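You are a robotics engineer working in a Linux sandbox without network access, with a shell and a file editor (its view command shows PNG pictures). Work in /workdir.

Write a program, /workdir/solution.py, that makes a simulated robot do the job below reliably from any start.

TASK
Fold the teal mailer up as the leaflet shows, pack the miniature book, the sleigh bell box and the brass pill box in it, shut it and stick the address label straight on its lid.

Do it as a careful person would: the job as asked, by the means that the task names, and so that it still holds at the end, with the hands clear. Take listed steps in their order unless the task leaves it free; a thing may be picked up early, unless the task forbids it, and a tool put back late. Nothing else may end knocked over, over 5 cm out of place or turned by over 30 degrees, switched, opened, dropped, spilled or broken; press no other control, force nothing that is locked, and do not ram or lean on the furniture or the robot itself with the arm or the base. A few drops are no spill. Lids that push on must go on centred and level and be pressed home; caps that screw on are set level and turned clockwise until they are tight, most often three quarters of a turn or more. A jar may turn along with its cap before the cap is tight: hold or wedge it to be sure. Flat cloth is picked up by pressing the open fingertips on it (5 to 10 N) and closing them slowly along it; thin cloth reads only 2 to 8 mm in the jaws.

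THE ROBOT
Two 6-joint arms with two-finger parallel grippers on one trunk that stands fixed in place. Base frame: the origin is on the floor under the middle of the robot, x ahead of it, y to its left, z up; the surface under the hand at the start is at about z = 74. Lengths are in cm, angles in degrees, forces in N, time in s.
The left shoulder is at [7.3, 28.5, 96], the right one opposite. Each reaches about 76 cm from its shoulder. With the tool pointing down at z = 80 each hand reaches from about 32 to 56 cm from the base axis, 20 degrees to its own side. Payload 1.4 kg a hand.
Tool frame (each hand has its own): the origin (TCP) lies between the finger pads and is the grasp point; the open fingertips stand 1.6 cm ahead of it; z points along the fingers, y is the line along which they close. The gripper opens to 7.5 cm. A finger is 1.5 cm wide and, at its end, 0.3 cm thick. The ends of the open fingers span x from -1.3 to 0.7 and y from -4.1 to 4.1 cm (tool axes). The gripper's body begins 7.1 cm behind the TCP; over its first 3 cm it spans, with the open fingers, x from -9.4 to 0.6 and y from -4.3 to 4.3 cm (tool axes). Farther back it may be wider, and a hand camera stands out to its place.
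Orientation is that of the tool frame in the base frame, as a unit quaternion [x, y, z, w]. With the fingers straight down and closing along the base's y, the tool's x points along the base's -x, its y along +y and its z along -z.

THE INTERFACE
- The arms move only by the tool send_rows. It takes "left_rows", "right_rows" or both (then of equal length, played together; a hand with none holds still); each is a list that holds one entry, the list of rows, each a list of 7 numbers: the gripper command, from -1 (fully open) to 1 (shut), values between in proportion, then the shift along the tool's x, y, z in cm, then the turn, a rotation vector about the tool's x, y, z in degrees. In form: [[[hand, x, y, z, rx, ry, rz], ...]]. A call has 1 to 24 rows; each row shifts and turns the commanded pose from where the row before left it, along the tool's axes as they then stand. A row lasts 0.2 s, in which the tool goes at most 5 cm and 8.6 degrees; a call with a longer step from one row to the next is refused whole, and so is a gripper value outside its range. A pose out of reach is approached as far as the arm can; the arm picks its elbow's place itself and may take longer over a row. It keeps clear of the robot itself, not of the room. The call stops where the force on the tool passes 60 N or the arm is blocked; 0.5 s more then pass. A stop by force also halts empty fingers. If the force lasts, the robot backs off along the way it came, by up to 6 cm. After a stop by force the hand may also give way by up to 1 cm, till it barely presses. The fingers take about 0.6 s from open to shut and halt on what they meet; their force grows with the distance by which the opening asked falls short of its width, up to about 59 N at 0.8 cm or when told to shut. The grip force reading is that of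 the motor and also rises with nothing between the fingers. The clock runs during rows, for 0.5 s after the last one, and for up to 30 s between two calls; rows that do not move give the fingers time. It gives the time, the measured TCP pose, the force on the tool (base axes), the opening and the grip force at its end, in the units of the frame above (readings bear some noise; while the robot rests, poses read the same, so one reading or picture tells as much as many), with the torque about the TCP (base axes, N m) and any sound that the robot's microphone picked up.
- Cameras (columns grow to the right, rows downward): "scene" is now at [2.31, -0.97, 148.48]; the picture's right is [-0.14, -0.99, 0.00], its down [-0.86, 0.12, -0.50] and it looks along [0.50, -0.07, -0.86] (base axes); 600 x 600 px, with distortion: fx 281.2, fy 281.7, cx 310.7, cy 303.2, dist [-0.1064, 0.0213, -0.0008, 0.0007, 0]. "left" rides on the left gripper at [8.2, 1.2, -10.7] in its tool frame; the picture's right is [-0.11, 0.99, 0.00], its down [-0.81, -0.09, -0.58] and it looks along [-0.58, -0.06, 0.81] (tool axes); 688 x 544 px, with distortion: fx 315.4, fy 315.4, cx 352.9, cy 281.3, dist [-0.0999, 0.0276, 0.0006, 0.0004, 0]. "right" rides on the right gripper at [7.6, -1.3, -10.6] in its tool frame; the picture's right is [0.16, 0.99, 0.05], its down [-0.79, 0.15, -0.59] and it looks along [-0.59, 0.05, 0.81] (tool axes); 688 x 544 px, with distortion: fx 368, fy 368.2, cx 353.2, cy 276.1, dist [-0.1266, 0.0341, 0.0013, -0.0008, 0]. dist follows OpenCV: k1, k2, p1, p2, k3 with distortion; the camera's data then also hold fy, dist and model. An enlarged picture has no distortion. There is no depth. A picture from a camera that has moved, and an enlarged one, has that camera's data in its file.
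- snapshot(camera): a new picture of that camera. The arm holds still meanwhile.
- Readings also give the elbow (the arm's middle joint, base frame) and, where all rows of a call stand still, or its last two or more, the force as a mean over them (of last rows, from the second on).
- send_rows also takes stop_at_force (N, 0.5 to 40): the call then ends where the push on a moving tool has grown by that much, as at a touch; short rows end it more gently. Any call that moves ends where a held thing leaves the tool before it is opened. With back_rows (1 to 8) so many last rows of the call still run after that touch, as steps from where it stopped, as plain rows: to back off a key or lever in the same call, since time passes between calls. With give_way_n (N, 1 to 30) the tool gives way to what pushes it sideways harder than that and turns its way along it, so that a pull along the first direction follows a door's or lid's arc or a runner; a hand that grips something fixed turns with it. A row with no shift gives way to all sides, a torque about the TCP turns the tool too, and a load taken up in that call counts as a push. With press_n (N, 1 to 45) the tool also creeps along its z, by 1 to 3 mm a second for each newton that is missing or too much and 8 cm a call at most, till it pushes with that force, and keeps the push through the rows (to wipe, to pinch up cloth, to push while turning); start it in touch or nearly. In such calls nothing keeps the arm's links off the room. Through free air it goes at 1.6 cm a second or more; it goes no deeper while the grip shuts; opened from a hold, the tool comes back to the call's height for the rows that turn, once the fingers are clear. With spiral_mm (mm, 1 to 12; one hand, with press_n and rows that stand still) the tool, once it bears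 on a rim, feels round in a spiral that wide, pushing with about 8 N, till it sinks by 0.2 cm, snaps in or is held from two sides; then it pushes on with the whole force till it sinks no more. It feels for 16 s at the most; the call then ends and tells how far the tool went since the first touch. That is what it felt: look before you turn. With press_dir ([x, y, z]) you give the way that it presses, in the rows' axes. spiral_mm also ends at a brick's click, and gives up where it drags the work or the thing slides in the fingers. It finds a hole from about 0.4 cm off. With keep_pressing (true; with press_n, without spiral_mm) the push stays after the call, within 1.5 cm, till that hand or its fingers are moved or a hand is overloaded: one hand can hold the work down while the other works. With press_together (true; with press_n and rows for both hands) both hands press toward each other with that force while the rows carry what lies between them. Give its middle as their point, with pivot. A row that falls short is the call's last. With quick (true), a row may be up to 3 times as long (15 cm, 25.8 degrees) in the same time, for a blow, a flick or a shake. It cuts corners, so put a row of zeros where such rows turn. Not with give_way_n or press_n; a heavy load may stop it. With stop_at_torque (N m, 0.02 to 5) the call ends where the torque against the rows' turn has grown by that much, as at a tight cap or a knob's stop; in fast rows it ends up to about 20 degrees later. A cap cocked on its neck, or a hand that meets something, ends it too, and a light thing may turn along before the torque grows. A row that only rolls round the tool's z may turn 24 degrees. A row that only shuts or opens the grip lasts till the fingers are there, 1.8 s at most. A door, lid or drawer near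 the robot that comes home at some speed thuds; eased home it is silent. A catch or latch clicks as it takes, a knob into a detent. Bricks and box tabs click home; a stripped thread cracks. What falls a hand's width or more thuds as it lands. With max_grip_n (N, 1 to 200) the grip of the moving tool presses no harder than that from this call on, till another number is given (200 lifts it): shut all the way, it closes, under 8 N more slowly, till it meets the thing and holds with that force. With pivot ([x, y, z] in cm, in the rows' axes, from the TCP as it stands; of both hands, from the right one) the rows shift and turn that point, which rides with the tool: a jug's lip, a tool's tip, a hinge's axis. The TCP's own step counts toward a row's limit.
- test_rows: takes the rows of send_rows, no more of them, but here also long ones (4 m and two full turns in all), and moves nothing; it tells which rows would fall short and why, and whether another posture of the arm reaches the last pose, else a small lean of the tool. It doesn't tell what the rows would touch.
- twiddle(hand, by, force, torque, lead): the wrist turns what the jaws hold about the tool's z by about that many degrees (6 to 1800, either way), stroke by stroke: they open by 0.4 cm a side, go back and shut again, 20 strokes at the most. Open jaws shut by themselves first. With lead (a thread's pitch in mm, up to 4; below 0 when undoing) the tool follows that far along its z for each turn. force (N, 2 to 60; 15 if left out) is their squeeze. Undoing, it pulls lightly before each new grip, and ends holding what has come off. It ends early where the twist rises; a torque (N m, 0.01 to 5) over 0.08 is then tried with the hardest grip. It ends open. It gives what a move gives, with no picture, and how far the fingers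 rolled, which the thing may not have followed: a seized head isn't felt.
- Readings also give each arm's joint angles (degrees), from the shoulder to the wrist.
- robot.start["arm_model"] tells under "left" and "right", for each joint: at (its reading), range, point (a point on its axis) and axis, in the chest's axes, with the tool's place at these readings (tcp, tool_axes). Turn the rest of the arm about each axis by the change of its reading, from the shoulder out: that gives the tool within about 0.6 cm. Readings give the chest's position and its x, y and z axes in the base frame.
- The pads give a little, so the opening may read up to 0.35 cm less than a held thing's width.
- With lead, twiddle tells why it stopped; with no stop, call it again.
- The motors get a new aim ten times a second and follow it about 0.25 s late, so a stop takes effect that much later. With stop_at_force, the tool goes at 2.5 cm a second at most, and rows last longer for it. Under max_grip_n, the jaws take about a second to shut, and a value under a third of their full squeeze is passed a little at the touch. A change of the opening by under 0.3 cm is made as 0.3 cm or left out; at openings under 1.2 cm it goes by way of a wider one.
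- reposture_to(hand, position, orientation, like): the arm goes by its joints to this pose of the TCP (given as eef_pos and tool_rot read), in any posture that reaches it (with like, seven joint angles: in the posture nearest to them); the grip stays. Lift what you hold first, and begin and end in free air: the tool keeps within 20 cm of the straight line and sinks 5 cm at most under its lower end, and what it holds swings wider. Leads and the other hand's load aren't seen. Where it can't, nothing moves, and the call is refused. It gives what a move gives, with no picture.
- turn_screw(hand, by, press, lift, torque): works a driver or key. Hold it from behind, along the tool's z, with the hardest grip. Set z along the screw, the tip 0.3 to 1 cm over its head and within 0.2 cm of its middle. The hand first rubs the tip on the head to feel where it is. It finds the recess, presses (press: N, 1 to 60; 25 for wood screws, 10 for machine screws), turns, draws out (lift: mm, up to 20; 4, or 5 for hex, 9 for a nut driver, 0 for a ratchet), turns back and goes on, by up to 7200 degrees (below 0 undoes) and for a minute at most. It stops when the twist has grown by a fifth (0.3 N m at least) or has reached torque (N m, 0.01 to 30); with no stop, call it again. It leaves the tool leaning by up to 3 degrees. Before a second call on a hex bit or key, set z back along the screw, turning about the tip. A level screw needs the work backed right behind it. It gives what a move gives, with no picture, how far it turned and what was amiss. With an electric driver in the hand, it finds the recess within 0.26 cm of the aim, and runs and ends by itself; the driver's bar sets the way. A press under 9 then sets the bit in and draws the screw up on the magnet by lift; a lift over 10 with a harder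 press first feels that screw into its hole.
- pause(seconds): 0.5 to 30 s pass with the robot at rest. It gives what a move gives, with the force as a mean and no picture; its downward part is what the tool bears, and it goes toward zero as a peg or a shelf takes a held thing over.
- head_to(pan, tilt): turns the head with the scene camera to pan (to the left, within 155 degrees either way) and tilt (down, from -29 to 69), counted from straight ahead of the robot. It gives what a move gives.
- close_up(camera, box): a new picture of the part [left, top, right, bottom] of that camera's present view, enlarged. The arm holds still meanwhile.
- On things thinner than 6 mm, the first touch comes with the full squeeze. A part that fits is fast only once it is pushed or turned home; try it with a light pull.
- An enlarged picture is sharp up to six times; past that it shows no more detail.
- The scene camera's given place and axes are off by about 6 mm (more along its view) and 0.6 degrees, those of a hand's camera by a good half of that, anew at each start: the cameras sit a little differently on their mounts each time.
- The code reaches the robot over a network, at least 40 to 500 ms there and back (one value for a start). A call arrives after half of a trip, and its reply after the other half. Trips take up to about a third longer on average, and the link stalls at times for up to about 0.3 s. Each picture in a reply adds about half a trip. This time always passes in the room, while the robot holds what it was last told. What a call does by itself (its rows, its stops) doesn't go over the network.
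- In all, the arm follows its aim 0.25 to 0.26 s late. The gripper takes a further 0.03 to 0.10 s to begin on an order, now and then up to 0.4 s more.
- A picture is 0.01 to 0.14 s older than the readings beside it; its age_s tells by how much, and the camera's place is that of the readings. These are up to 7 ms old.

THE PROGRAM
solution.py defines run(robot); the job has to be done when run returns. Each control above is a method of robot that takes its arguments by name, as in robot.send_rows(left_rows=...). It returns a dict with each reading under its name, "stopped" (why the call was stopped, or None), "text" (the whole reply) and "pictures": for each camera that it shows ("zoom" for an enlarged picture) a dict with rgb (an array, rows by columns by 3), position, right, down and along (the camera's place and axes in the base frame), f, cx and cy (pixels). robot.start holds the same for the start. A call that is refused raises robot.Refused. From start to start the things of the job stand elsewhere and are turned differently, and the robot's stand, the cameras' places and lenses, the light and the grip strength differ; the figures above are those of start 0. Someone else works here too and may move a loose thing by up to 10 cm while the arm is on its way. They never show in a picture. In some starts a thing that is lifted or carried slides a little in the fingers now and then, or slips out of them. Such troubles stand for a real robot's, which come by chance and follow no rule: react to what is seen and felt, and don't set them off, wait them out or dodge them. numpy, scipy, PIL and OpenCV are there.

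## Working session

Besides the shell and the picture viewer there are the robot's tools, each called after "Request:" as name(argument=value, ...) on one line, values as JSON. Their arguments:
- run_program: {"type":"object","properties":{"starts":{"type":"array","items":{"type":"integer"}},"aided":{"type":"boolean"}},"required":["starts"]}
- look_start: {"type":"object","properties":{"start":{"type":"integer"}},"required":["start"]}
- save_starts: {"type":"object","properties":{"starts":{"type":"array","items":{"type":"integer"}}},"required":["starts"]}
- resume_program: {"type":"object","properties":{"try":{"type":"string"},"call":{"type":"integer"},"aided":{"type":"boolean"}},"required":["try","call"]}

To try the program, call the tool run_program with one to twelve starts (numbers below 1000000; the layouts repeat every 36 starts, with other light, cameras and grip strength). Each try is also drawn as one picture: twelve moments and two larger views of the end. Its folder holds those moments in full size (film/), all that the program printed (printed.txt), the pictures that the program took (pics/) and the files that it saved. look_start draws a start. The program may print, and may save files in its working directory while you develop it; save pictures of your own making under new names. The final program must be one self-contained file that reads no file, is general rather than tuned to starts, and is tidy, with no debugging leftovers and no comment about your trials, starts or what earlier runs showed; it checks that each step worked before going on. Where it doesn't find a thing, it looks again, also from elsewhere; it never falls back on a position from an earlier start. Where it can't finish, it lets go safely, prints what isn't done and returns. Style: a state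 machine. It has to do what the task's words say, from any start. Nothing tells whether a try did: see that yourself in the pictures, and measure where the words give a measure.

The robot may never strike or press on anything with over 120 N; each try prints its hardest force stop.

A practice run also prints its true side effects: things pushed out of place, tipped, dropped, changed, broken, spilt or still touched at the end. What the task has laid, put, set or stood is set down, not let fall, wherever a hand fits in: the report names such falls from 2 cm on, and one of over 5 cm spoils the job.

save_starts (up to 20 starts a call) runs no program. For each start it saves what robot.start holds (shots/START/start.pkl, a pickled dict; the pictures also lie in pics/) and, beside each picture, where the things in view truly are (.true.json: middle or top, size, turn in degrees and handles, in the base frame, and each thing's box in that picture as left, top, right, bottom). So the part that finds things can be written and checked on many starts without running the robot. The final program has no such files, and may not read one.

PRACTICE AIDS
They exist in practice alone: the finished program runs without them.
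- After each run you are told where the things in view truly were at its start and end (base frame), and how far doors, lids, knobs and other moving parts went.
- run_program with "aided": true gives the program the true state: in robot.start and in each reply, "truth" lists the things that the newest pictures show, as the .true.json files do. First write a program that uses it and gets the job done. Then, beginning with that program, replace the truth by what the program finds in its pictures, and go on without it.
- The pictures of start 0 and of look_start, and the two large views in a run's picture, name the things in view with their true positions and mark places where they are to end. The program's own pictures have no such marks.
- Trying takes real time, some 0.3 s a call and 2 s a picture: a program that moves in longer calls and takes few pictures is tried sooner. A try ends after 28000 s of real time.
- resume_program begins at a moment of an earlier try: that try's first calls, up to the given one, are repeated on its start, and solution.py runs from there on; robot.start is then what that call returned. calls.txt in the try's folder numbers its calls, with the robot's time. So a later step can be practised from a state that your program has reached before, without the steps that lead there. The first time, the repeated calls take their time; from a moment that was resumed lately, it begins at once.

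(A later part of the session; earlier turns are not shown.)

```bash
cd /workdir && cat src/e_vision.py src/f_job.py
```

```text
NAMES = list(PANELS)
PATTERN_SCALE, PATTERN_CORNER = 20, np.array([-24.0, -13.0])


def pattern_map():
    """The flat blank as a raster that holds each spot's panel number."""
    raster = np.full((44 * PATTERN_SCALE, 48 * PATTERN_SCALE), -1, np.int16)
    for k, outline in [*enumerate(panel[3] for panel in PANELS.values()), *((-1, slot) for slot in SLOTS)]:
        cv2.fillPoly(raster, [np.round((outline - PATTERN_CORNER) * PATTERN_SCALE).astype(np.int32)], k)
    return raster


PATTERN = pattern_map()


def panel_at(points):
    cells = np.round((np.clip(points[..., :2], -99, 99) - PATTERN_CORNER) * PATTERN_SCALE).astype(int)
    return PATTERN[np.clip(cells[..., 1], 0, len(PATTERN) - 1), np.clip(cells[..., 0], 0, PATTERN.shape[1] - 1)]


def edge_samples():
    """Points along every panel's rim: place, outward direction, panel, and the panel beyond it or -1."""
    rows = []
    for k, outline, sense in ([(k, panel[3], 1) for k, panel in enumerate(PANELS.values())]
                              + [(0, slot, -1) for slot in SLOTS]):
        outline = np.array(outline, float)
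        sense *= np.sign(cv2.contourArea(outline.astype(np.float32), True))
        for a, b in zip(outline, np.roll(outline, -1, 0)):
            count = max(1, int(np.linalg.norm(b - a) / 0.45))
            outward = sense * unit([b[1] - a[1], a[0] - b[0]])
            rows += [[*(a + (b - a) * (i + 0.5) / count), CARD / 2, *outward, 0, k] for i in range(count)]
    rows = np.array(rows)
    return rows[:, :3], rows[:, 3:6], rows[:, 6].astype(int), panel_at(rows[:, :3] + 0.12 * rows[:, 3:6])


RIM, RIM_OUT, RIM_PANEL, RIM_BEYOND = edge_samples()


def carried_by(name):
    """Which panels turn along with this one."""
    def hangs_on(other):
        return other is not None and (other == name or hangs_on(PANELS[other][0]))
    return np.array([hangs_on(other) for other in NAMES])


def teal_of(picture):
    """How teal each pixel is: in grey levels, and as a share of its brightness."""
    if not hasattr(picture, "teal"):
        image = cv2.GaussianBlur(picture.rgb.astype(np.float32), (0, 0), 0.7)
        red, green, blue = image.transpose(2, 0, 1)
        level = (green + blue) / 2 - red
        share = (level - np.maximum(np.abs(green - blue) - 0.6 * level, 0)) / ((green + blue) / 2 + 8)
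        picture.teal = np.dstack([level, share, red])
    return picture.teal


class Mailer:
    """Where the mailer lies and how far each crease is folded."""

    def __init__(self, T):
        self.T, self.angles = T, {name: 0.0 for name in NAMES[1:]}

    def places(self, angles=None):
        return np.array([self.T @ place for place in folded({**self.angles, **(angles or {})}).values()])

    def place(self, name, angles=None):
        return self.T @ folded({**self.angles, **(angles or {})})[name]


def first_hit(places, eye, points):
    """The share of the way from the eye to each point at which a panel is met first."""
    nearest = np.full(len(points), np.inf)
    for k, place in enumerate(places):
        back = inv(place)
        start, ends = apply(back, eye), apply(back, points)
        for face in (0.0, CARD):
            share = (face - start[2]) / (ends[:, 2] - start[2] + 1e-9)
            hit = (panel_at(start + share[:, None] * (ends - start)) == k) & (share > 0)
            nearest = np.where(hit, np.minimum(nearest, share), nearest)
    return nearest


def visible_rim(picture, places, using=None):
    """The rim points at which teal should end in a picture: places, panels, pixels and normals.

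    Teal ends at the mailer's outline, and on both sides of the brown stripe of a cut edge.
    """
    def dot(a, b):
        return (a * b).sum(1, keepdims=True)

    def units(vectors):
        return vectors / (np.sqrt(dot(vectors, vectors)) + 1e-9)

    chosen = np.arange(len(RIM)) if using is None else np.flatnonzero(using[RIM_PANEL])
    eye, panel, cut = picture.T[:3, 3], RIM_PANEL[chosen], RIM_BEYOND[chosen, None] < 0
    R = places[panel, :3, :3]
    middles = np.einsum("nij,nj->ni", R, RIM[chosen]) + places[panel, :3, 3]
    outward, normal = np.einsum("nij,nj->ni", R, RIM_OUT[chosen]), R[:, :, 2]
    distance, view, tangent = np.linalg.norm(eye - middles, axis=1), units(eye - middles), np.cross(normal, outward)
    across, facing = units(np.cross(tangent, view)), dot(view, normal)
    striped = cut[:, 0] & (dot(view, outward)[:, 0] * CARD * picture.focal[0] / distance > 2.0)
    away, through = across * np.sign(dot(across, outward)), across * np.sign(dot(across, normal))
    kinds = [(~striped & (np.abs(facing[:, 0]) > 0.12), np.where(cut, np.sign(facing) * normal, away), away),
             (striped, -normal, through), (striped, normal, -through)]
    rows = np.concatenate([np.flatnonzero(mask) for mask, _, _ in kinds])
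    points = middles[rows] + CARD / 2 * np.vstack([offset[mask] for mask, offset, _ in kinds])
    across = np.vstack([way[mask] for mask, _, way in kinds])
    pixels = picture.project(points)
    normals = picture.project(points + 0.02 * across) - pixels
    along = units(picture.project(points + 0.02 * tangent[rows]) - pixels)
    normals = units(normals - along * dot(normals, along))
    beside = first_hit(places, eye, points + np.where(striped[rows, None], -0.2, 0.2) * across)
    keep = ((first_hit(places, eye, points) > 1 - 0.6 / distance[rows]) & (np.isfinite(beside) == striped[rows])
            & picture.shows(pixels, 4) & (-view[rows] @ picture.T[:3, 2] > 0.3))
    return points[keep], panel[rows][keep], pixels[keep], normals[keep]


def edge_profiles(picture, pixels, normals, reach):
    """Along each normal: the steps in pixels, how fast the teal drops, and how clearly it ends there."""
    steps = np.arange(-int(reach) - 4, int(reach) + 4.1, 0.5)
    spots = pixels[:, None] + steps[None, :, None] * normals[:, None]
    level, share, _ = sample(teal_of(picture), spots).transpose(2, 0, 1)
    inside = picture.shows(spots, 1)
    drop = level[:, 3:-7] - level[:, 7:-3]
    ends = ((share[:, :-10] > 0.2) & (level[:, 8:-2] < 0.62 * level[:, :-10]) & inside[:, :-10] & inside[:, 10:]
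            & (drop >= np.roll(drop, 1, 1)) & (drop >= np.roll(drop, -1, 1)))
    return steps[5:-5], drop, ends * drop / (np.abs(level[:, :-10]) + 10)


def find_edges(picture, pixels, normals, reach):
    """How far along each normal the teal ends, within a reach in pixels, and whether it does."""
    steps, drop, merit = edge_profiles(picture, pixels, normals, reach.max())
    merit = merit * (np.abs(steps) <= reach[:, None]) * np.exp(-0.5 * (steps / reach[:, None]) ** 2)
    rows, best = np.arange(len(pixels)), np.clip(merit.argmax(1), 1, len(steps) - 2)
    before, peak, after = (drop[rows, best + k] for k in (-1, 0, 1))
    nudge = 0.25 * (before - after) / np.minimum(before - 2 * peak + after, -1e-3)
    return steps[best] + np.clip(nudge, -0.5, 0.5), merit[rows, best] > 0.12


def edge_slopes(picture, points, pixels, normals):
    """By how many pixels each rim point moves along its normal for a cm along each axis."""
    return np.stack([((picture.project(points + 0.01 * e) - pixels) * normals).sum(1) * 100 for e in np.eye(3)], 1)


def search_place(mailer, picture, slide, using):
    """Slides and turns the mailer on the table to where most rim points of some panels meet an edge."""
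    points, _, pixels, normals = visible_rim(picture, mailer.places(), using)
    if len(points) < 20:
        return
    scale = picture.focal[0] / np.linalg.norm(mailer.T[:3, 3] - picture.T[:3, 3])
    steps, _, merit = edge_profiles(picture, pixels, normals, 2 * slide * scale)
    near = np.minimum(cv2.GaussianBlur(np.float32(merit > 0.12), (0, 1), 0.5 * scale) * 1.25 * scale, 1)
    slope = edge_slopes(picture, points, pixels, normals)
    J = np.c_[slope[:, :2], np.radians(np.cross(points - mailer.T[:3, 3], slope)[:, 2])]
    shifts = np.linspace(-slide, slide, 2 * math.ceil(slide / 0.3) + 1)
    moves = block(shifts, shifts, 4 * shifts)
    cells = np.clip(np.round((moves @ J.T - steps[0]) * 2), 0, len(steps) - 1).astype(int)
    votes = near[np.arange(len(points)), cells].sum(1) - 3 * ((moves / [1, 1, 4] / slide) ** 2).sum(1)
    x, y, yaw = moves[votes.argmax()]
    mailer.T = twist([x, y, 0, 0, 0, yaw], mailer.T[:3, 3]) @ mailer.T


def in_pixels(picture, points, length):
    return np.clip(length * picture.focal[0] / np.linalg.norm(points - picture.T[:3, 3], axis=1), 2.5, 70)


def fit_mailer(mailer, pictures, slide, creases, cameras, reaches, using=None):
    """Fits the model's rim to the pictures, changing the mailer and the pictures' camera poses.

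    slide, creases and cameras give how far the mailer's place (cm), its angles (degrees, by name) and each
    camera (cm, degrees) may be off; reaches are the search widths of the rounds, in cm. Returns for each
    panel how many rim points were expected and how many matched, and the covariance of the unknowns.
    """
    spread = np.r_[slide, slide, 5 * slide, list(creases.values()), np.repeat(np.ravel(cameras), 3)] + 1e-4
    total, first_camera = np.zeros(len(spread)), 3 + len(creases)
    for reach in reaches:
        places, blocks, misses, scales, panels = mailer.places(), [], [], [], []
        expected = np.zeros(len(NAMES))
        for k, picture in enumerate(pictures):
            points, panel, pixels, normals = visible_rim(picture, places, using)
            expected += np.bincount(panel, minlength=len(NAMES))
            if not len(points):
                continue
            width = in_pixels(picture, points, reach)
            miss, found = find_edges(picture, pixels, normals, width)
            slope = edge_slopes(picture, points, pixels, normals)

            def turning(centre):
                return np.radians(np.cross(points - centre, slope))

            J = np.zeros((len(points), len(spread)))
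            J[:, :2], J[:, 2] = slope[:, :2], turning(mailer.T[:3, 3])[:, 2]
            for j, name in enumerate(creases):
                _, crease, outward, _ = PANELS[name]
                place = places[NAMES.index(name)]
                axis = place[:3, :3] @ [outward[1], -outward[0], 0]
                J[:, 3 + j] = turning(apply(place, [*crease, CARD / 2])) @ axis * carried_by(name)[panel]
            J[:, first_camera + 6 * k:][:, :6] = -np.c_[slope, turning(picture.T[:3, 3])]
            blocks.append(J[found])
            misses.append(miss[found])
            scales.append(width[found] / 4)
            panels.append(panel[found])
        if not blocks:
            return expected, 0 * expected, np.diag(spread ** 2)
        J, miss, scale, panel = (np.concatenate(part) for part in (blocks, misses, scales, panels))
        step = np.zeros(len(spread))
        for widen in (3.0, 2.0, 1.4, 1.0, 1.0, 1.0):
            weight = 0.3 / ((widen * scale) ** 2 + (miss - J @ step) ** 2)
            H = J.T @ (weight[:, None] * J) + np.diag(spread ** -2.0)
            step = np.linalg.solve(H, J.T @ (weight * miss) - total / spread ** 2)
        total += step
        mailer.T = twist([*step[:2], 0, 0, 0, step[2]], mailer.T[:3, 3]) @ mailer.T
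        for name, change in zip(creases, step[3:]):
            mailer.angles[name] += change
        for picture, change in zip(pictures, step[first_camera:].reshape(-1, 6)):
            picture.T = twist(change, picture.T[:3, 3]) @ picture.T
    matched = np.bincount(panel[np.abs(miss - J @ step) < 1.6 * scale], minlength=len(NAMES))
    return expected, matched, np.linalg.inv(H)


def agreement(places, pictures, using, reach):
    """How many rim points of some panels meet an edge in the pictures, less a share of those that do not."""
    total = 0.0
    for picture in pictures:
        points, _, pixels, normals = visible_rim(picture, places, using)
        if len(points):
            width = in_pixels(picture, points, reach)
            miss, found = find_edges(picture, pixels, normals, width)
            total += (found * (1 - 0.5 * (miss / width) ** 2) - 0.35).sum()
    return total


def track_mailer(mailer, pictures, slide, ranges):
    """Finds the mailer anew after it slid by up to so many cm and creases moved within (low, high) ranges."""
    cameras = [(0.15, 0.4) if picture.arm else (0.02, 0.02) for picture in pictures]

    def steady(unknown):
        return ~np.any([carried_by(name) for name in unknown] + [np.zeros(len(NAMES), bool)], axis=0)

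    for reach in (slide, slide / 3):
        search_place(mailer, pictures[0], reach, steady(ranges))
    fit_mailer(mailer, pictures, min(slide, 0.5), {}, cameras, (0.5, 0.3), steady(ranges))
    unknown = sorted(ranges, key=NAMES.index)
    for k, name in enumerate(unknown):
        using, (low, high) = carried_by(name) & steady(unknown[k + 1:]), ranges[name]
        mailer.angles[name] = max(np.arange(low, high + 1, 2.0 if using.sum() > 3 else 4.0),
                                  key=lambda angle: agreement(mailer.places({name: angle}), pictures, using, 0.35))
    loose = {name: 6.0 if name in ranges else 1.5 for name in NAMES[1:]}
    return fit_mailer(mailer, pictures, min(slide, 0.3), loose, cameras, (0.5, 0.3, 0.2, 0.2))[:2]


def table_grid(z, step=0.5):
    xs, ys = np.meshgrid(np.arange(0, 100, step), np.arange(-75, 75, step), indexing="ij")
    return np.dstack([xs, ys, np.full_like(xs, z)])


def search_blank(picture, table):
    """The flat blank's rough pose, and the share of it that shows as teal."""
    grid = table_grid(table)
    pixels = picture.project(grid)
    teal = ((sample(teal_of(picture), pixels)[..., 1] > 0.22) & picture.shows(pixels)).astype(np.float32)
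    spots = np.dstack(np.meshgrid(*[np.arange(-31, 31.1, 0.5)] * 2, indexing="ij"))
    best = (0.0, np.eye(4))
    for yaw in range(0, 360, 4):
        shape = (panel_at(spots @ turn(Z, yaw)[:2, :2]) >= 0).astype(np.float32)
        _, cover, _, (column, row) = cv2.minMaxLoc(
            cv2.filter2D(teal, -1, shape / shape.sum(), borderType=cv2.BORDER_CONSTANT))
        if cover > best[0]:
            best = (cover, pose(turn(Z, yaw), grid[row, column]))
    return best[::-1]


TIP_CORNER = np.array([0.62, 3.88, 1.6])


def sight_fingertips(arm, pictures):
    """The camera's place on the hand, from the open fingertips' dark outlines against the table."""
    lens, rays = pictures[0], []
    grey = np.percentile([picture.rgb[..., 1] for picture in pictures], 70, axis=0).astype(np.float32)
    for side in (-1, 1):
        corner = TIP_CORNER * [1, side, 1]
        tip, root = lens.pixels(apply(inv(arm.mount()), [corner, corner + [0.1, 0.1 * side, -1.6]]))
        along, steps = unit(root - tip), np.arange(-36, 36, 0.25)
        spots = tip + steps[:, None, None] * along + steps[None, :, None] * [along[1], -along[0]]
        patch = sample(grey, spots)
        dark = patch < (np.median(patch[:40]) + np.percentile(patch[-20:], 10)) / 2
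        _, parts = cv2.connectedComponents(dark.astype(np.uint8))
        finger = parts == np.bincount(parts[-1][dark[-1]], minlength=1).argmax()
        row = finger.any(1).argmax()
        if not 0 < row < len(steps) - 30:
            raise Trouble(f"the {arm.name} fingertips do not show in their camera")
        ray = lens.rays(spots[row, int(np.flatnonzero(finger[row + 6]).mean())])[0]
        rays.append(unit(arm.mount()[:3, :3] @ lens.T[:3, :3].T @ ray))
    depths = np.linalg.lstsq(np.c_[-rays[0], rays[1]], 2 * TIP_CORNER * Y, rcond=None)[0]
    return TIP_CORNER * [1, 0, 1] - depths @ rays / 2


def hand(lean=(0, 0), heading=0.0):
    """Fingers down with the gripper's bulge toward the heading, the top leaning by degrees toward (x, y)."""
    return turn([-lean[1], lean[0], 0], 1.0) @ turn(Z, heading) @ DOWN


def tip_at(point, R, spot=TIP):
    """The tool pose that puts a spot of the hand at a point."""
    return pose(R, point - R @ spot)


def polar(size, degrees):
    return size * np.array([math.cos(math.radians(degrees)), math.sin(math.radians(degrees))])


class Bench:
    """What the robot knows of its work, and the moves and looks that all steps share."""

    def __init__(self, robot):
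        self.rig = Rig(robot)
        self.arms = self.rig.arms
        self.mailer = None

    def swing(self, goals, speed=20.0):
        """Brings hands to their stations by turning each joint evenly."""
        ways, rows = {}, 1
        for arm, goal in goals.items():
            T, grip = goal[:2] if isinstance(goal, tuple) else (goal, arm.grip)
            start, (end, spare) = arm.joints_for(arm.aim)[0], arm.joints_for(self.within_reach(arm, T))
            if spare < 0.5:
                raise Trouble(f"the {arm.name} hand cannot reach its station (joints {end.round()})")
            ways[arm] = (start, end, grip)
            marks = [arm.at(q) for q in np.linspace(start, end, 6)]
            for A, B in zip(marks, marks[1:]):
                rows = max(rows, math.ceil(5 * max(np.divide(apart(A, B), (0.2 * speed, 7.6)))))
        self.rig.follow({arm: [Station(arm.at(q), grip, np.zeros(3)) for q in np.linspace(start, end, rows + 1)[1:]]
                         for arm, (start, end, grip) in ways.items()}, {})

    def rest(self, arm):
        return pose(hand((-15, 0)), (32, -36 * arm.side, 100))

    def overview(self):
        """An enlarged picture of the mailer from the head."""
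        corners = np.vstack([apply(place, np.c_[PANELS[name][3], np.zeros(len(PANELS[name][3]))])
                             for name, place in zip(NAMES, self.mailer.places())])
        pixels = self.scene.project(corners)
        middle, half = (pixels.min(0) + pixels.max(0)) / 2, np.ptp(pixels, axis=0).max() / 2 + 18
        return self.rig.picture(box=np.clip([*middle - half, *middle + half], 0, len(self.scene.rgb)))

    def look(self, ranges=(), slide=1.5, arms=()):
        """Measures the mailer's place and angles anew; ranges bound the creases that may have moved."""
        pictures = [self.overview(), *(self.rig.picture(arm) for arm in arms)]
        expected, matched = track_mailer(self.mailer, pictures, slide, dict(ranges))
        log('LOOK', self.mailer.T[:2, 3], round(rotvec(self.mailer.T)[2], 1), fmt({k: self.mailer.angles[k] for k in ranges}, -1), f'{matched.sum()}/{expected.sum():.0f}', *[f'{nm(n)}:{b}/{a:.0f}' for n, a, b in zip(NAMES, expected, matched) if n in ranges and b < .6 * a], '| true', truth_text())
        return matched.sum() / max(expected.sum(), 60)

    def find_blank(self):
        self.swing({arm: (self.rest(arm), OPEN) for arm in self.arms.values()})
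        for pan, tilt in ((0, 62), (20, 55), (-20, 55)):
            self.rig.take(self.rig.robot.head_to(pan=pan, tilt=tilt))
            self.scene = self.rig.picture()
            T, cover = search_blank(self.scene, 74.0)
            if cover > 0.55:
                break
        else:
            raise Trouble("the flat mailer is not to be seen")
        self.mailer = Mailer(T)
        view = self.overview()
        given = view.T
        fit_mailer(self.mailer, [view], 3.0, {}, [(1.5, 0.7)], (2.5, 1.5, 0.8, 0.4, 0.2))
        shift = pose(p=given[:3, 3] - view.T[:3, 3])
        self.mailer.T = shift @ self.mailer.T
        self.rig.scene_mount = inv(given) @ shift @ view.T
        self.scene.T = self.scene.T @ self.rig.scene_mount
        return "calibrate"

    def calibrate(self):
        """Looks at the blank from many poses with each hand and fits the arms' errors."""
        for arm in self.arms.values():
            s, pictures = arm.side, []
            middle = apply(self.mailer.T, (0, 5, 0))
            for (x, y, z), lean, heading in (((0, 0, 14), (-10, 5), 20), ((-6, 6, 10), (0, 0), -20),
                                             ((-9, 10, 8), (-20, 20), -50), ((6, 10, 7), (-5, -10), 0),
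                                             ((12, 0, 12), (-25, 10), 30), ((3, -7, 6), (-10, 25), 60),
                                             ((-5, -6, 10), (10, 20), 95), ((-12, 0, 6), (-25, 0), 120),
                                             ((-6, 8, 6), (15, 10), 80), ((-10, 3, 7), (0, 35), 10)):
                goal = pose(hand((lean[0], -s * lean[1]), s * heading), middle + [x, -s * y, z])
                self.swing({arm: (goal, OPEN)})
                self.rig.wait()
                picture = self.rig.picture(arm)
                pictures.append(picture)
                reaches = (4.0, 3.0, 2.0) * (len(arm.sightings) < 2) + (1.5, 0.8, 0.4, 0.2, 0.2)
                expected, matched, spread = fit_mailer(self.mailer, [picture], 0.0, {}, [(2.0, 5.0)], reaches)
                if matched.sum() > 90:
                    arm.sightings.append((arm.kinematics.solve(arm.reading)[0], arm.play(), picture.T, spread[3:, 3:]))
                    log(arm.name, int(expected.sum()), matched.sum(), 'miss', picture.T[:3, 3] - (arm.pose() @ arm.mount())[:3, 3])
                    arm.calibrate()
            if len(arm.sightings) < 5:
                raise Trouble(f"the {arm.name} hand's camera does not find the mailer")
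            for _ in range(3):
                arm.camera_at = sight_fingertips(arm, pictures)
                arm.calibrate()
            log(arm.camera_at - arm.given_mount[:3, 3], arm.errors)
            self.swing({arm: self.rest(arm)})
        return "try1"

    @staticmethod
    def within_reach(arm, T, spot=TIP, spare=6.0):
        """The pose, leaned toward the shoulder about a spot of the hand as far as the joints need."""
        point = apply(T, spot)
        axis = unit(np.cross(point - arm.kinematics.base, Z))
        options = [about(point, axis, lean) @ T for lean in range(0, 60, 2)]
        return next((option for option in options if arm.joints_for(option)[1] >= spare), T)
```

```bash
cd /workdir && cat src/g_fold.py
```

```text
def sided(side, outward, back, heading=90.0):
    """A hand's orientation in the mailer's frame, given for the right hand and mirrored for the left."""
    return hand((side * outward, back), 90 + side * (heading - 90))


def pointing(wrist, bulge):
    """The orientation with the wrist in one direction from the fingertips and the bulge toward another."""
    z = -unit(wrist)
    x = -unit(bulge - z * (z @ bulge))
    return np.c_[x, np.cross(z, x), z]


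def fingertip(R, toward, opening):
    """The inner corner of the finger that lies farther along a direction."""
    return TIP + np.sign(R[:, 1] @ toward) * opening / 2 * Y


def backed(station, distance):
    """A station drawn back along the fingers."""
    return Station(station.pose @ pose(p=-distance * Z), station.opening)


def raised(station, height):
    return Station(pose(p=height * Z) @ station.pose, station.opening)


def pushed(station, extra):
    return station._replace(push=station.push + extra)


class Crease:
    """Places and directions about one panel's crease, in the mailer's frame."""

    def __init__(self, name, angles, along):
        parent, point, outward, _ = PANELS[name]
        place = folded(angles)[parent]
        self.centre = apply(place, np.array([*point, CARD / 2]) + along * np.abs(np.cross(outward, Z)))
        self.flat, self.up = place[:3, :3] @ outward, place[:3, 2]

    def out(self, angle):
        return polar(1, angle) @ [self.flat, self.up]

    def at(self, angle, radius, lift=0.0):
        return self.centre + radius * self.out(angle) + lift * self.out(angle + 90)


class Folding(Bench):
    def station(self, point, R, opening=None, push=(0, 0, 0), spot=TIP):
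        """A station that is given in the mailer's frame."""
        return Station(self.mailer.T @ tip_at(point, R, spot), opening, self.mailer.T[:3, :3] @ push)

    def pin(self, arm, point, R, opening=0.0, force=26.0):
        """Presses the mailer onto the table with a hand's fingertips."""
        point = np.array([*point, CARD][:3])
        self.swing({arm: self.station(point + 6 * Z - 4 * R[:, 2], R, opening)})
        self.rig.move({arm: [self.station(point + 1.5 * Z, R)]})
        self.rig.move({arm: [self.station(point, R), self.station(point - 0.025 * force * Z, R, push=-force * Z)]}, 4)

    def unpin(self, arm):
        T = arm.aim
        self.rig.move({arm: [pose(p=0.6 * Z) @ T, pose(p=2 * Z) @ T, pose(p=7 * Z - 4 * T[:3, 2]) @ T]})

    def drag(self, goal, force=8.0):
        """Slides the mailer to a place with both hands' fingertips pressed on its floor."""
        start = self.mailer.T

        def on(arm, share, height, down=0.0, pull=0.0):
            here, ahead = (apply(between(start, goal, t), (5.5 * arm.side, -0.4, height)) for t in (share, share + 0.01))
            R = turn(Z, np.clip(rotvec(turn(Z, 90) @ between(start, goal, share)[:3, :3])[2], -15, 15) - 90) @ sided(arm.side, 20, -27)
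            return Station(tip_at(here, R), 0.0, pull * unit(ahead - here) - down * Z)

        def both(steps, speed):
            self.rig.move({arm: [on(arm, *step) for step in steps] for arm in self.arms.values()}, speed)

        self.swing({arm: backed(on(arm, 0, 5), 6) for arm in self.arms.values()})
        both([(0, 1.5)], 10)
        both([(0, CARD), (0, 0, force), *((t, 0, force, 0.3 * force) for t in np.linspace(0, 1, 7))], 5)
        for _ in range(2):
            ends = {arm: on(arm, 1, 0).pose for arm in self.arms.values()}
            short = {arm: (apply(T, TIP) - apply(arm.pose(), TIP)) * [1, 1, 0] for arm, T in ends.items()}
            log('short', *short.values())
            self.rig.move({arm: [Station(T, 0.0, arm.push + 1.6 * np.clip(short[arm], -1.5, 1.5))] * 3 for arm, T in ends.items()})
        both([(1, 0, force), (1, 1)], 3)
        self.rig.move({arm: [backed(on(arm, 1, 5), 6)] for arm in self.arms.values()})
        self.swing({arm: self.rest(arm) for arm in self.arms.values()})
        self.mailer.T = goal
        self.look(slide=3)

    def square_up(self):
        self.look({"front": (60, 110), "back": (50, 110), ("wing", 1): (-20, 30)}, 3)
        self.drag(pose(turn(Z, -90), (40, -1, self.mailer.T[2, 3])))
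        return "fold_ears"

    def work(self, arm, stations, speed):
        """Moves one hand while the other, which pins the mailer, leans against most of its push."""
        other = self.arms[-arm.side]
        braces = [Station(other.aim, None, np.r_[-0.6 * np.asarray(push)[:2], other.push[2]]) for _, _, push in stations]
        self.rig.move({arm: stations, other: braces}, speed)

    def pry(self, arm, crease, length, R, force, angle):
        """Lifts a flat panel by the friction of a finger pad on its edge; tells whether the edge stayed on."""
        spot, radius = fingertip(R, crease.flat, 3.0), length - 0.03 * force
        low = crease.centre * [1, 1, 0] - 0.1 * Z

        def edge(out, up, inward=0.0, down=0.0):
            return self.station(low + out * crease.flat + up * Z, R, 3.0, -inward * crease.flat - down * Z, spot)

        def lifted(a, out, share):
            push = share * force * (min(0.4, 0.08 + 0.025 * a) * crease.out(a + 90) - crease.out(a))
            return self.station(crease.at(a, out, -0.05), R, 3.0, push, spot)

        self.swing({arm: edge(length + 1.0, 4.0)})
        self.work(arm, [edge(length + 0.7, 0.4), edge(length + 0.6, 0, 0, 1)], 3)
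        self.feel('down', arm)
        self.work(arm, [edge(length, 0, 1, 1), edge(length - 0.1, 0, 3, 2),
                        *(edge(radius, 0, force, down) for down in np.linspace(1.5 + 0.15 * force, 0, 8))], 3)
        self.feel('pushed', arm)
        self.work(arm, [lifted(a, radius, 1) for a in (2, *np.linspace(5, angle, 5))], 0.8)
        held = -arm.pushing() @ self.mailer.T[:3, :3] @ crease.out(angle) > 0.6 * force
        log('pry', held, self.mailer.T[:3, :3].T @ arm.pushing())
        self.work(arm, [lifted(0.6 * angle, length, 0.3), lifted(0.6 * angle, length + 1.5, 0)], 3)
        return held

    def raise_front(self):
        left, right = self.rig.left, self.rig.right
        self.pin(left, (1, 4.5), hand((-40, -3), 75))
        crease = Crease("front", {}, 2.5)
        self.pry(right, crease, 6.24, hand((15, -6), 180), 10, 32)
        self.peek('pried')
        R = hand((20, -16), 180)

        def on(a, radius, push=0.0):
            return self.station(crease.at(a, radius, -0.3 * (a > 5)), R, 0.0, push * crease.out(max(a + 90, 135)))

        self.work(right, [on(15, 8.5), on(1, 7.2), on(1, 6.3)], 4)
        self.work(right, [on(12, 5.9, 4), on(22, 5.7, 6), *(on(a, 5.4, 6.5) for a in (35, 50, 70)), *(on(a, 5.2, 5) for a in (90, 105, 120, 130, 141))], 3)
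        self.peek('over', right)
        self.rig.wait(15)
        self.work(right, [on(a, 5.0) for a in range(140, 59, -20)], 6)
        self.peek('free', right)
        self.swing({right: self.rest(right)})
        self.unpin(left)
        return "lift_wing"

    def lift_wing(self):
        left, right = self.rig.left, self.rig.right
        self.pin(left, (-5, 17), hand((-25, -28), 75))
        self.pry(right, Crease(("wing", 1), {}, 18.6), 5.33, hand((8, -15), 90), 7, 45)
        self.peek('pried', right)
        self.unpin(left)
        return "raise_back"

    def on_wing(self, back, depth=2.3, opening=0.0, push=0.0):
        """The right hand's station on the lid's wing, by which it turns the back wall like a page."""
        wing, skew = (np.interp(back, (0, 30, 60, 90, 115, 140), row) for row in ((29, 22, 14, 10, -2, -16), (-15, -12, -2, 10, 17, 22)))
        places = folded({"back": back, "lid": 3 * push, ("wing", 1): wing})
        R = places["wing", 1][:3, :3] @ pointing(turn(Z, skew) @ X, Y)
        return self.station(apply(places["wing", 1], (14.05 - depth, 18.6, CARD / 2)), R, opening, push * places["lid"][:3, 2])

    def raise_back(self):
        left, right = self.rig.left, self.rig.right
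        self.pin(left, (-4, -1), hand((-25, -22), 85))
        R = turn(Y, -30) @ pointing(turn(Z, -15) @ X, Y)
        edge = Crease(("wing", 1), {}, 18.1).at(self.mailer.angles["wing", 1], 5.33, -0.55)
        def near(depth, opening): return self.station(edge + depth * R[:, 2], R, opening, spot=fingertip(R, -Z, opening))
        self.swing({right: near(-3, 3.0)})
        self.work(right, [near(-1, 3.0), near(2.2, 3.0)], 3)
        self.peek('under', right)
        self.rig.move({right: [near(2.2, 1.2), self.on_wing(0)]}, 2, max_grip_n=18)
        self.rig.wait(1)
        self.peek('pinched', right)
        for w in ((8, 20), (30, 45), (60, 78)):
            self.work(right, [self.on_wing(b, push=2.6) for b in w], 5); self.peek(w, right)
        self.work(right, [self.on_wing(60, push=1), self.on_wing(42)], 5)
        self.unpin(left)
        self.peek('unpinned', right)
        return "crease_back"

    def crease_back(self):
        left, right = self.rig.left, self.rig.right
        self.pin(left, (-21.5, 0), hand((-28, 0), 0), OPEN, 30)
        for w in ((55, 70, 85), (100, 115), (128, 139)):
            self.work(right, [self.on_wing(b, push=2.3) for b in w], 5); self.peek(w, right, left)
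        self.rig.wait(12)
        self.work(right, [self.on_wing(b) for b in (130, 115, 100, 85)], 6)
        self.work(right, [self.on_wing(85, opening=2.5)] * 4 + [self.on_wing(85, -3, 2.5)], 6)
        self.peek('free', right, left)
        self.swing({right: self.rest(right)})
        self.unpin(left)
        self.swing({left: self.rest(left)})
        self.peek('end')
        return "next"

    def hold_floor(self, side):
        """Pins the floor with the other hand, so that the hand of this side can work."""
        self.pin(self.arms[-side], (-2.5 * side, -1), sided(-side, 0, -25), 5.0)

    def clear_hands(self, side):
        self.swing({self.arms[side]: self.rest(self.arms[side])})
        self.unpin(self.arms[-side])
        self.swing({self.arms[-side]: self.rest(self.arms[-side])})

    def push_ear(self, ear, over):
        """Swings an ear to an angle, holds it there and lets it spring back."""
        (kind, s), arm, start = ear, self.arms[ear[1]], self.mailer.angles[ear]
        front = kind == "front ear"
        crease = Crease(ear, self.mailer.angles, -7.0 if front else 7.0)
        leans = ((40, -12, 98), (55, -8, 120)) if front else ((42, 5, 93), (50, -33, 53))

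        def on(angle, gap=0.0, force=0.0, radius=4.3):
            R = sided(s, *(np.interp(angle, (0, 160), pair) for pair in zip(*leans)))
            return self.station(crease.at(angle, radius, -0.6 - gap), R, 0.0, force * crease.out(angle + 90))

        self.swing({arm: raised(on(start, 1.0, radius=8), 3)})
        self.work(arm, [on(start, 1.0), on(start)], 6)
        self.work(arm, [on(angle, force=1.5) for angle in np.linspace(start + 12, over, 8)], 4)
        self.peek('over', arm)
        self.rig.wait(5)
        self.work(arm, [on(angle) for angle in np.linspace(over - 15, 70, 4)] + [backed(on(70), 7)], 7)

    def fold_ears(self, s=1):
        arm = self.arms[s]
        self.hold_floor(s)
        self.push_ear(("front ear", s), 152)
        self.push_ear(("back ear", s), 162)
        self.clear_hands(s)
        self.look({"front": (50, 100), "back": (50, 100), ("front ear", s): (20, 130), ("back ear", s): (20, 130)})
        return "ears_left" if s > 0 else "raise_side"

    def ears_left(self):
        return self.fold_ears(-1)

    def behind_flap(self, s, angle, radius=10.3, force=0.0):
        """The shut fingertips' station on a circle about a side flap's lowest crease."""
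        crease, R = Crease(("outer", s), {}, -0.3), sided(s, np.interp(angle, (20, 110), (38, 20)), -22)
        return self.station(crease.at(angle, radius), R, 0.0, force * crease.out(angle + 90))

    def raise_side(self, s=1):
        arm, on = self.arms[s], partial(self.behind_flap, s)
        self.look({(ear, side): (70, 120) for ear in ("front ear", "back ear") for side in (-1, 1)})
        self.pin(self.arms[-s], (-2 * s, -0.5), sided(-s, 20, -25))
        if not any(self.pry(arm, Crease(("top", s), {}, along), 6.67, sided(s, lean, -2), force, 55)
                   for along, lean, force in ((0, 10, 5), (0.5, 7, 4), (-0.5, 14, 6))):
            raise Trouble("the side flap does not lift")
        self.work(arm, [on(15, 15.5), on(2, 14.2), on(2.5, 11.8), on(10, 10.5, 1.5)], 5)
        self.work(arm, [on(angle, force=1.5) for angle in (20, 35, 50, 65, 80, 95)], 4)
        self.peek('up', arm)
        self.work(arm, [on(angle) for angle in (80, 60, 40)], 8)
        self.unpin(self.arms[-s])
        self.swing({self.arms[-s]: self.rest(self.arms[-s])})
        self.look({("outer", s): (0, 80), ("top", s): (0, 70)})
        return "press_ears"

    def press_ears(self, s=-1):
        arm, ears = self.arms[s], [("front ear", s), ("back ear", s)]
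        start = {name: self.mailer.angles[name] for name in ("front", "back")}

        def spots(share, along):
            places = folded({**self.mailer.angles, **{name: a + share * (87 - a) for name, a in start.items()}})
            x, y = np.array([12.42, 11.76]) + along * np.array([2.48, -1.36])
            return [apply(places[ear], (s * x, way * y, CARD / 2)) for ear, way in zip(ears, (-1, 1))]

        along = next(t for t in np.arange(0.3, 1, 0.02) if np.linalg.norm(np.subtract(*spots(0, t))) < 7.6)

        def on(share, lift=0.0, force=0.0):
            near, far = spots(share, along)
            R = sided(s, 18, 0, 180)
            R = turn(np.cross(Y, unit(far - near)), 57.3) @ R
            return self.station((near + far) / 2 + (lift - 0.025 * force) * Z, R, np.linalg.norm(far - near) - 0.25, -force * Z)

        self.swing({arm: on(0, 7)})
        self.rig.move({arm: [on(0, 1.0)]})
        self.peek('above', arm)
        self.rig.move({arm: [on(0), on(0, 0, 9)]}, 2)
        self.peek('on', arm)
        self.rig.move({arm: [on(share, 0, 9 + 5 * share) for share in np.linspace(0.15, 1, 7)]}, 2)
        self.peek('pressed', arm)
        self.look({"front": (60, 100), "back": (60, 100)}, arms=[arm, self.arms[-s]])
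        return "roll_side"

    def roll_side(self, s=-1):
        arm = self.arms[s]

        def rolling(angle, lean, gap=9.0, force=2.5):
            top = min(angle * 0.6, 90)
            roll = Crease(("inner", s), {("outer", s): 89, ("top", s): top}, -0.3)
            point, R = roll.at(angle - top, np.interp(angle, (120, 160), (4.6, 5.0)), -0.15), sided(s, lean, -25)
            opening = min(OPEN, (HALF_LONG + CARD / 2 + gap - s * point[0]) / math.cos(math.radians(lean)))
            return self.station(point, R, opening, force * roll.out(angle - top + 90) * [angle < 90, 1, 1], fingertip(R, -s * X, opening))

        def gathering(angle, force=0.0):
            crease, R = Crease(("outer", s), {}, -0.3), sided(s, np.interp(angle, (40, 89), (45, 18)), -25)
            return self.station(crease.at(angle, 5.0, -0.2), R, OPEN, force * crease.out(angle + 90), fingertip(R, s * X, OPEN))

        self.look({("outer", s): (0, 92), ("top", s): (0, 100), ("inner", s): (0, 110)})
        start = self.mailer.angles["outer", s]
        if self.mailer.angles["top", s] + self.mailer.angles["inner", s] > 70:
            self.swing({arm: raised(gathering(start - 25), 7)})
            self.work(arm, [gathering(start - 25), gathering(start - 5)], 6)
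            self.work(arm, [gathering(angle, 2.5) for angle in np.linspace(start + 5, 89, 4)], 3)
            self.peek('gathered', arm)
        else:
            self.work(arm, [self.behind_flap(s, angle, force=force) for angle, force in ((60, 0), (80, 0.7), (95, 1), (108, 1.2))], 4)
            self.work(arm, [rolling(62, 15, force=1.5)], 1.5)
            self.work(arm, [rolling(75, 14), rolling(95, 12)], 3)
        self.work(arm, [rolling(105, 10, 0), rolling(120, 7, 0), rolling(135, 4, 0.1), rolling(150, 1, 0.2), *[rolling(162, 0, 0.3, 1.5)] * 3], 2)

        def pinching(opening, lean, down=0.0):
            R = sided(s, -lean, -25)
            return self.station((9.0 * s, -0.3, 2.2), R, opening, 0.1 * lean * s * X - down * Z, fingertip(R, -s * X, max(opening, 1.2)))

        for force in (24, 36, 50):
            self.rig.move({arm: [pinching(0.0, 3)] * 8}, 1, max_grip_n=force)
            self.peek('squeezed', arm)
            if arm.opening < 1.3:
                break
        self.unpin(self.arms[-s])
        self.swing({self.arms[-s]: self.rest(self.arms[-s])})
        for lean in (6, 9):
            self.rig.move({arm: [pinching(0.0, lean, 7)] * 4}, 2)
            self.peek(lean, arm)
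        self.rig.move({arm: [pinching(1.4, 9, 7)] * 3}, 2)
        self.peek('leant', arm)
        self.rig.move({arm: [pinching(1.7, 9, 4)] * 2 + [pinching(2.2, 8), self.on_wall(s, 5.0, 2.0), self.on_wall(s, 5.0, 9)]}, 5, max_grip_n=200)
        self.peek('open', arm)
        self.seat(s)
        self.seat(-s)
        self.look({("outer", s): (0, 92), ("top", s): (0, 100), ("inner", s): (0, 110)})
        return "next"

    def seat(self, s):
        arm = self.arms[s]
        self.swing({arm: self.rest(arm)})
        self.mailer.angles.update({("outer", s): 90, ("top", s): 80, ("inner", s): 100})
        self.look()
        def top(z, force=0): return self.station((s * 9.25, -0.3, z), sided(s, -3, -20, 180), 0.0, -force * Z)
        self.swing({arm: top(12)})
        self.rig.move({arm: [top(7.4)]})
        for force in (10, 22):
            self.rig.move({arm: [top(6.8 - 0.03 * force, force)]}, 2)
            self.peek('topped', arm)
        self.rig.move({arm: [top(6.7), top(11)]})
        self.peek('off', arm)
        self.swing({arm: self.rest(arm)})

    def reroll(self, s=-1):
        self.pin(self.arms[-s], (-4 * s, -0.5), sided(-s, 7, -23))
        return self.roll_side(s)

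    def on_wall(self, s, opening, height=3.0):
        """A hand's station astride the finished wall of its side."""
        return self.station((s * EAR_X, -0.3, height), sided(s, 0, -25), opening)

    def slide_by_wall(self, s, goal):
        arm = self.arms[s]
        self.swing({arm: self.on_wall(s, 5.0, 11)})
        self.rig.move({arm: [self.on_wall(s, 5.0)]}, 6)
        self.rig.move({arm: [self.on_wall(s, 0.0)] * 8}, max_grip_n=22)
        self.mailer.T = goal
        self.rig.move({arm: [self.on_wall(s, 0.0)] * 4}, 5)
        self.rig.move({arm: [self.on_wall(s, 5.0)] * 5 + [self.on_wall(s, 5.0, 11)]}, max_grip_n=200)
        self.swing({arm: self.rest(arm)})
        self.look()

    def second_side(self, s=-1):
        arm, on = self.arms[s], partial(self.behind_flap, s)
        self.slide_by_wall(1, pose(turn(Z, -90), (40, -8, self.mailer.T[2, 3])))
        self.pin(self.arms[-s], (-4 * s, -0.5), sided(-s, 7, -23))
        if not any(self.pry(arm, Crease(("top", s), {}, along), 6.67, sided(s, lean, -2), force, 55)
                   for along, lean, force in ((0, 10, 5), (0.5, 7, 4), (-0.5, 14, 6))):
            raise Trouble("the side flap does not lift")
        self.work(arm, [on(15, 15.5), on(2, 14.2), on(2.5, 11.8), on(10, 10.5, 1.5)], 5)
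        self.work(arm, [on(angle, force=1.5) for angle in (20, 35, 50)], 4)
        self.peek('up', arm)
        return self.roll_side(s)
```

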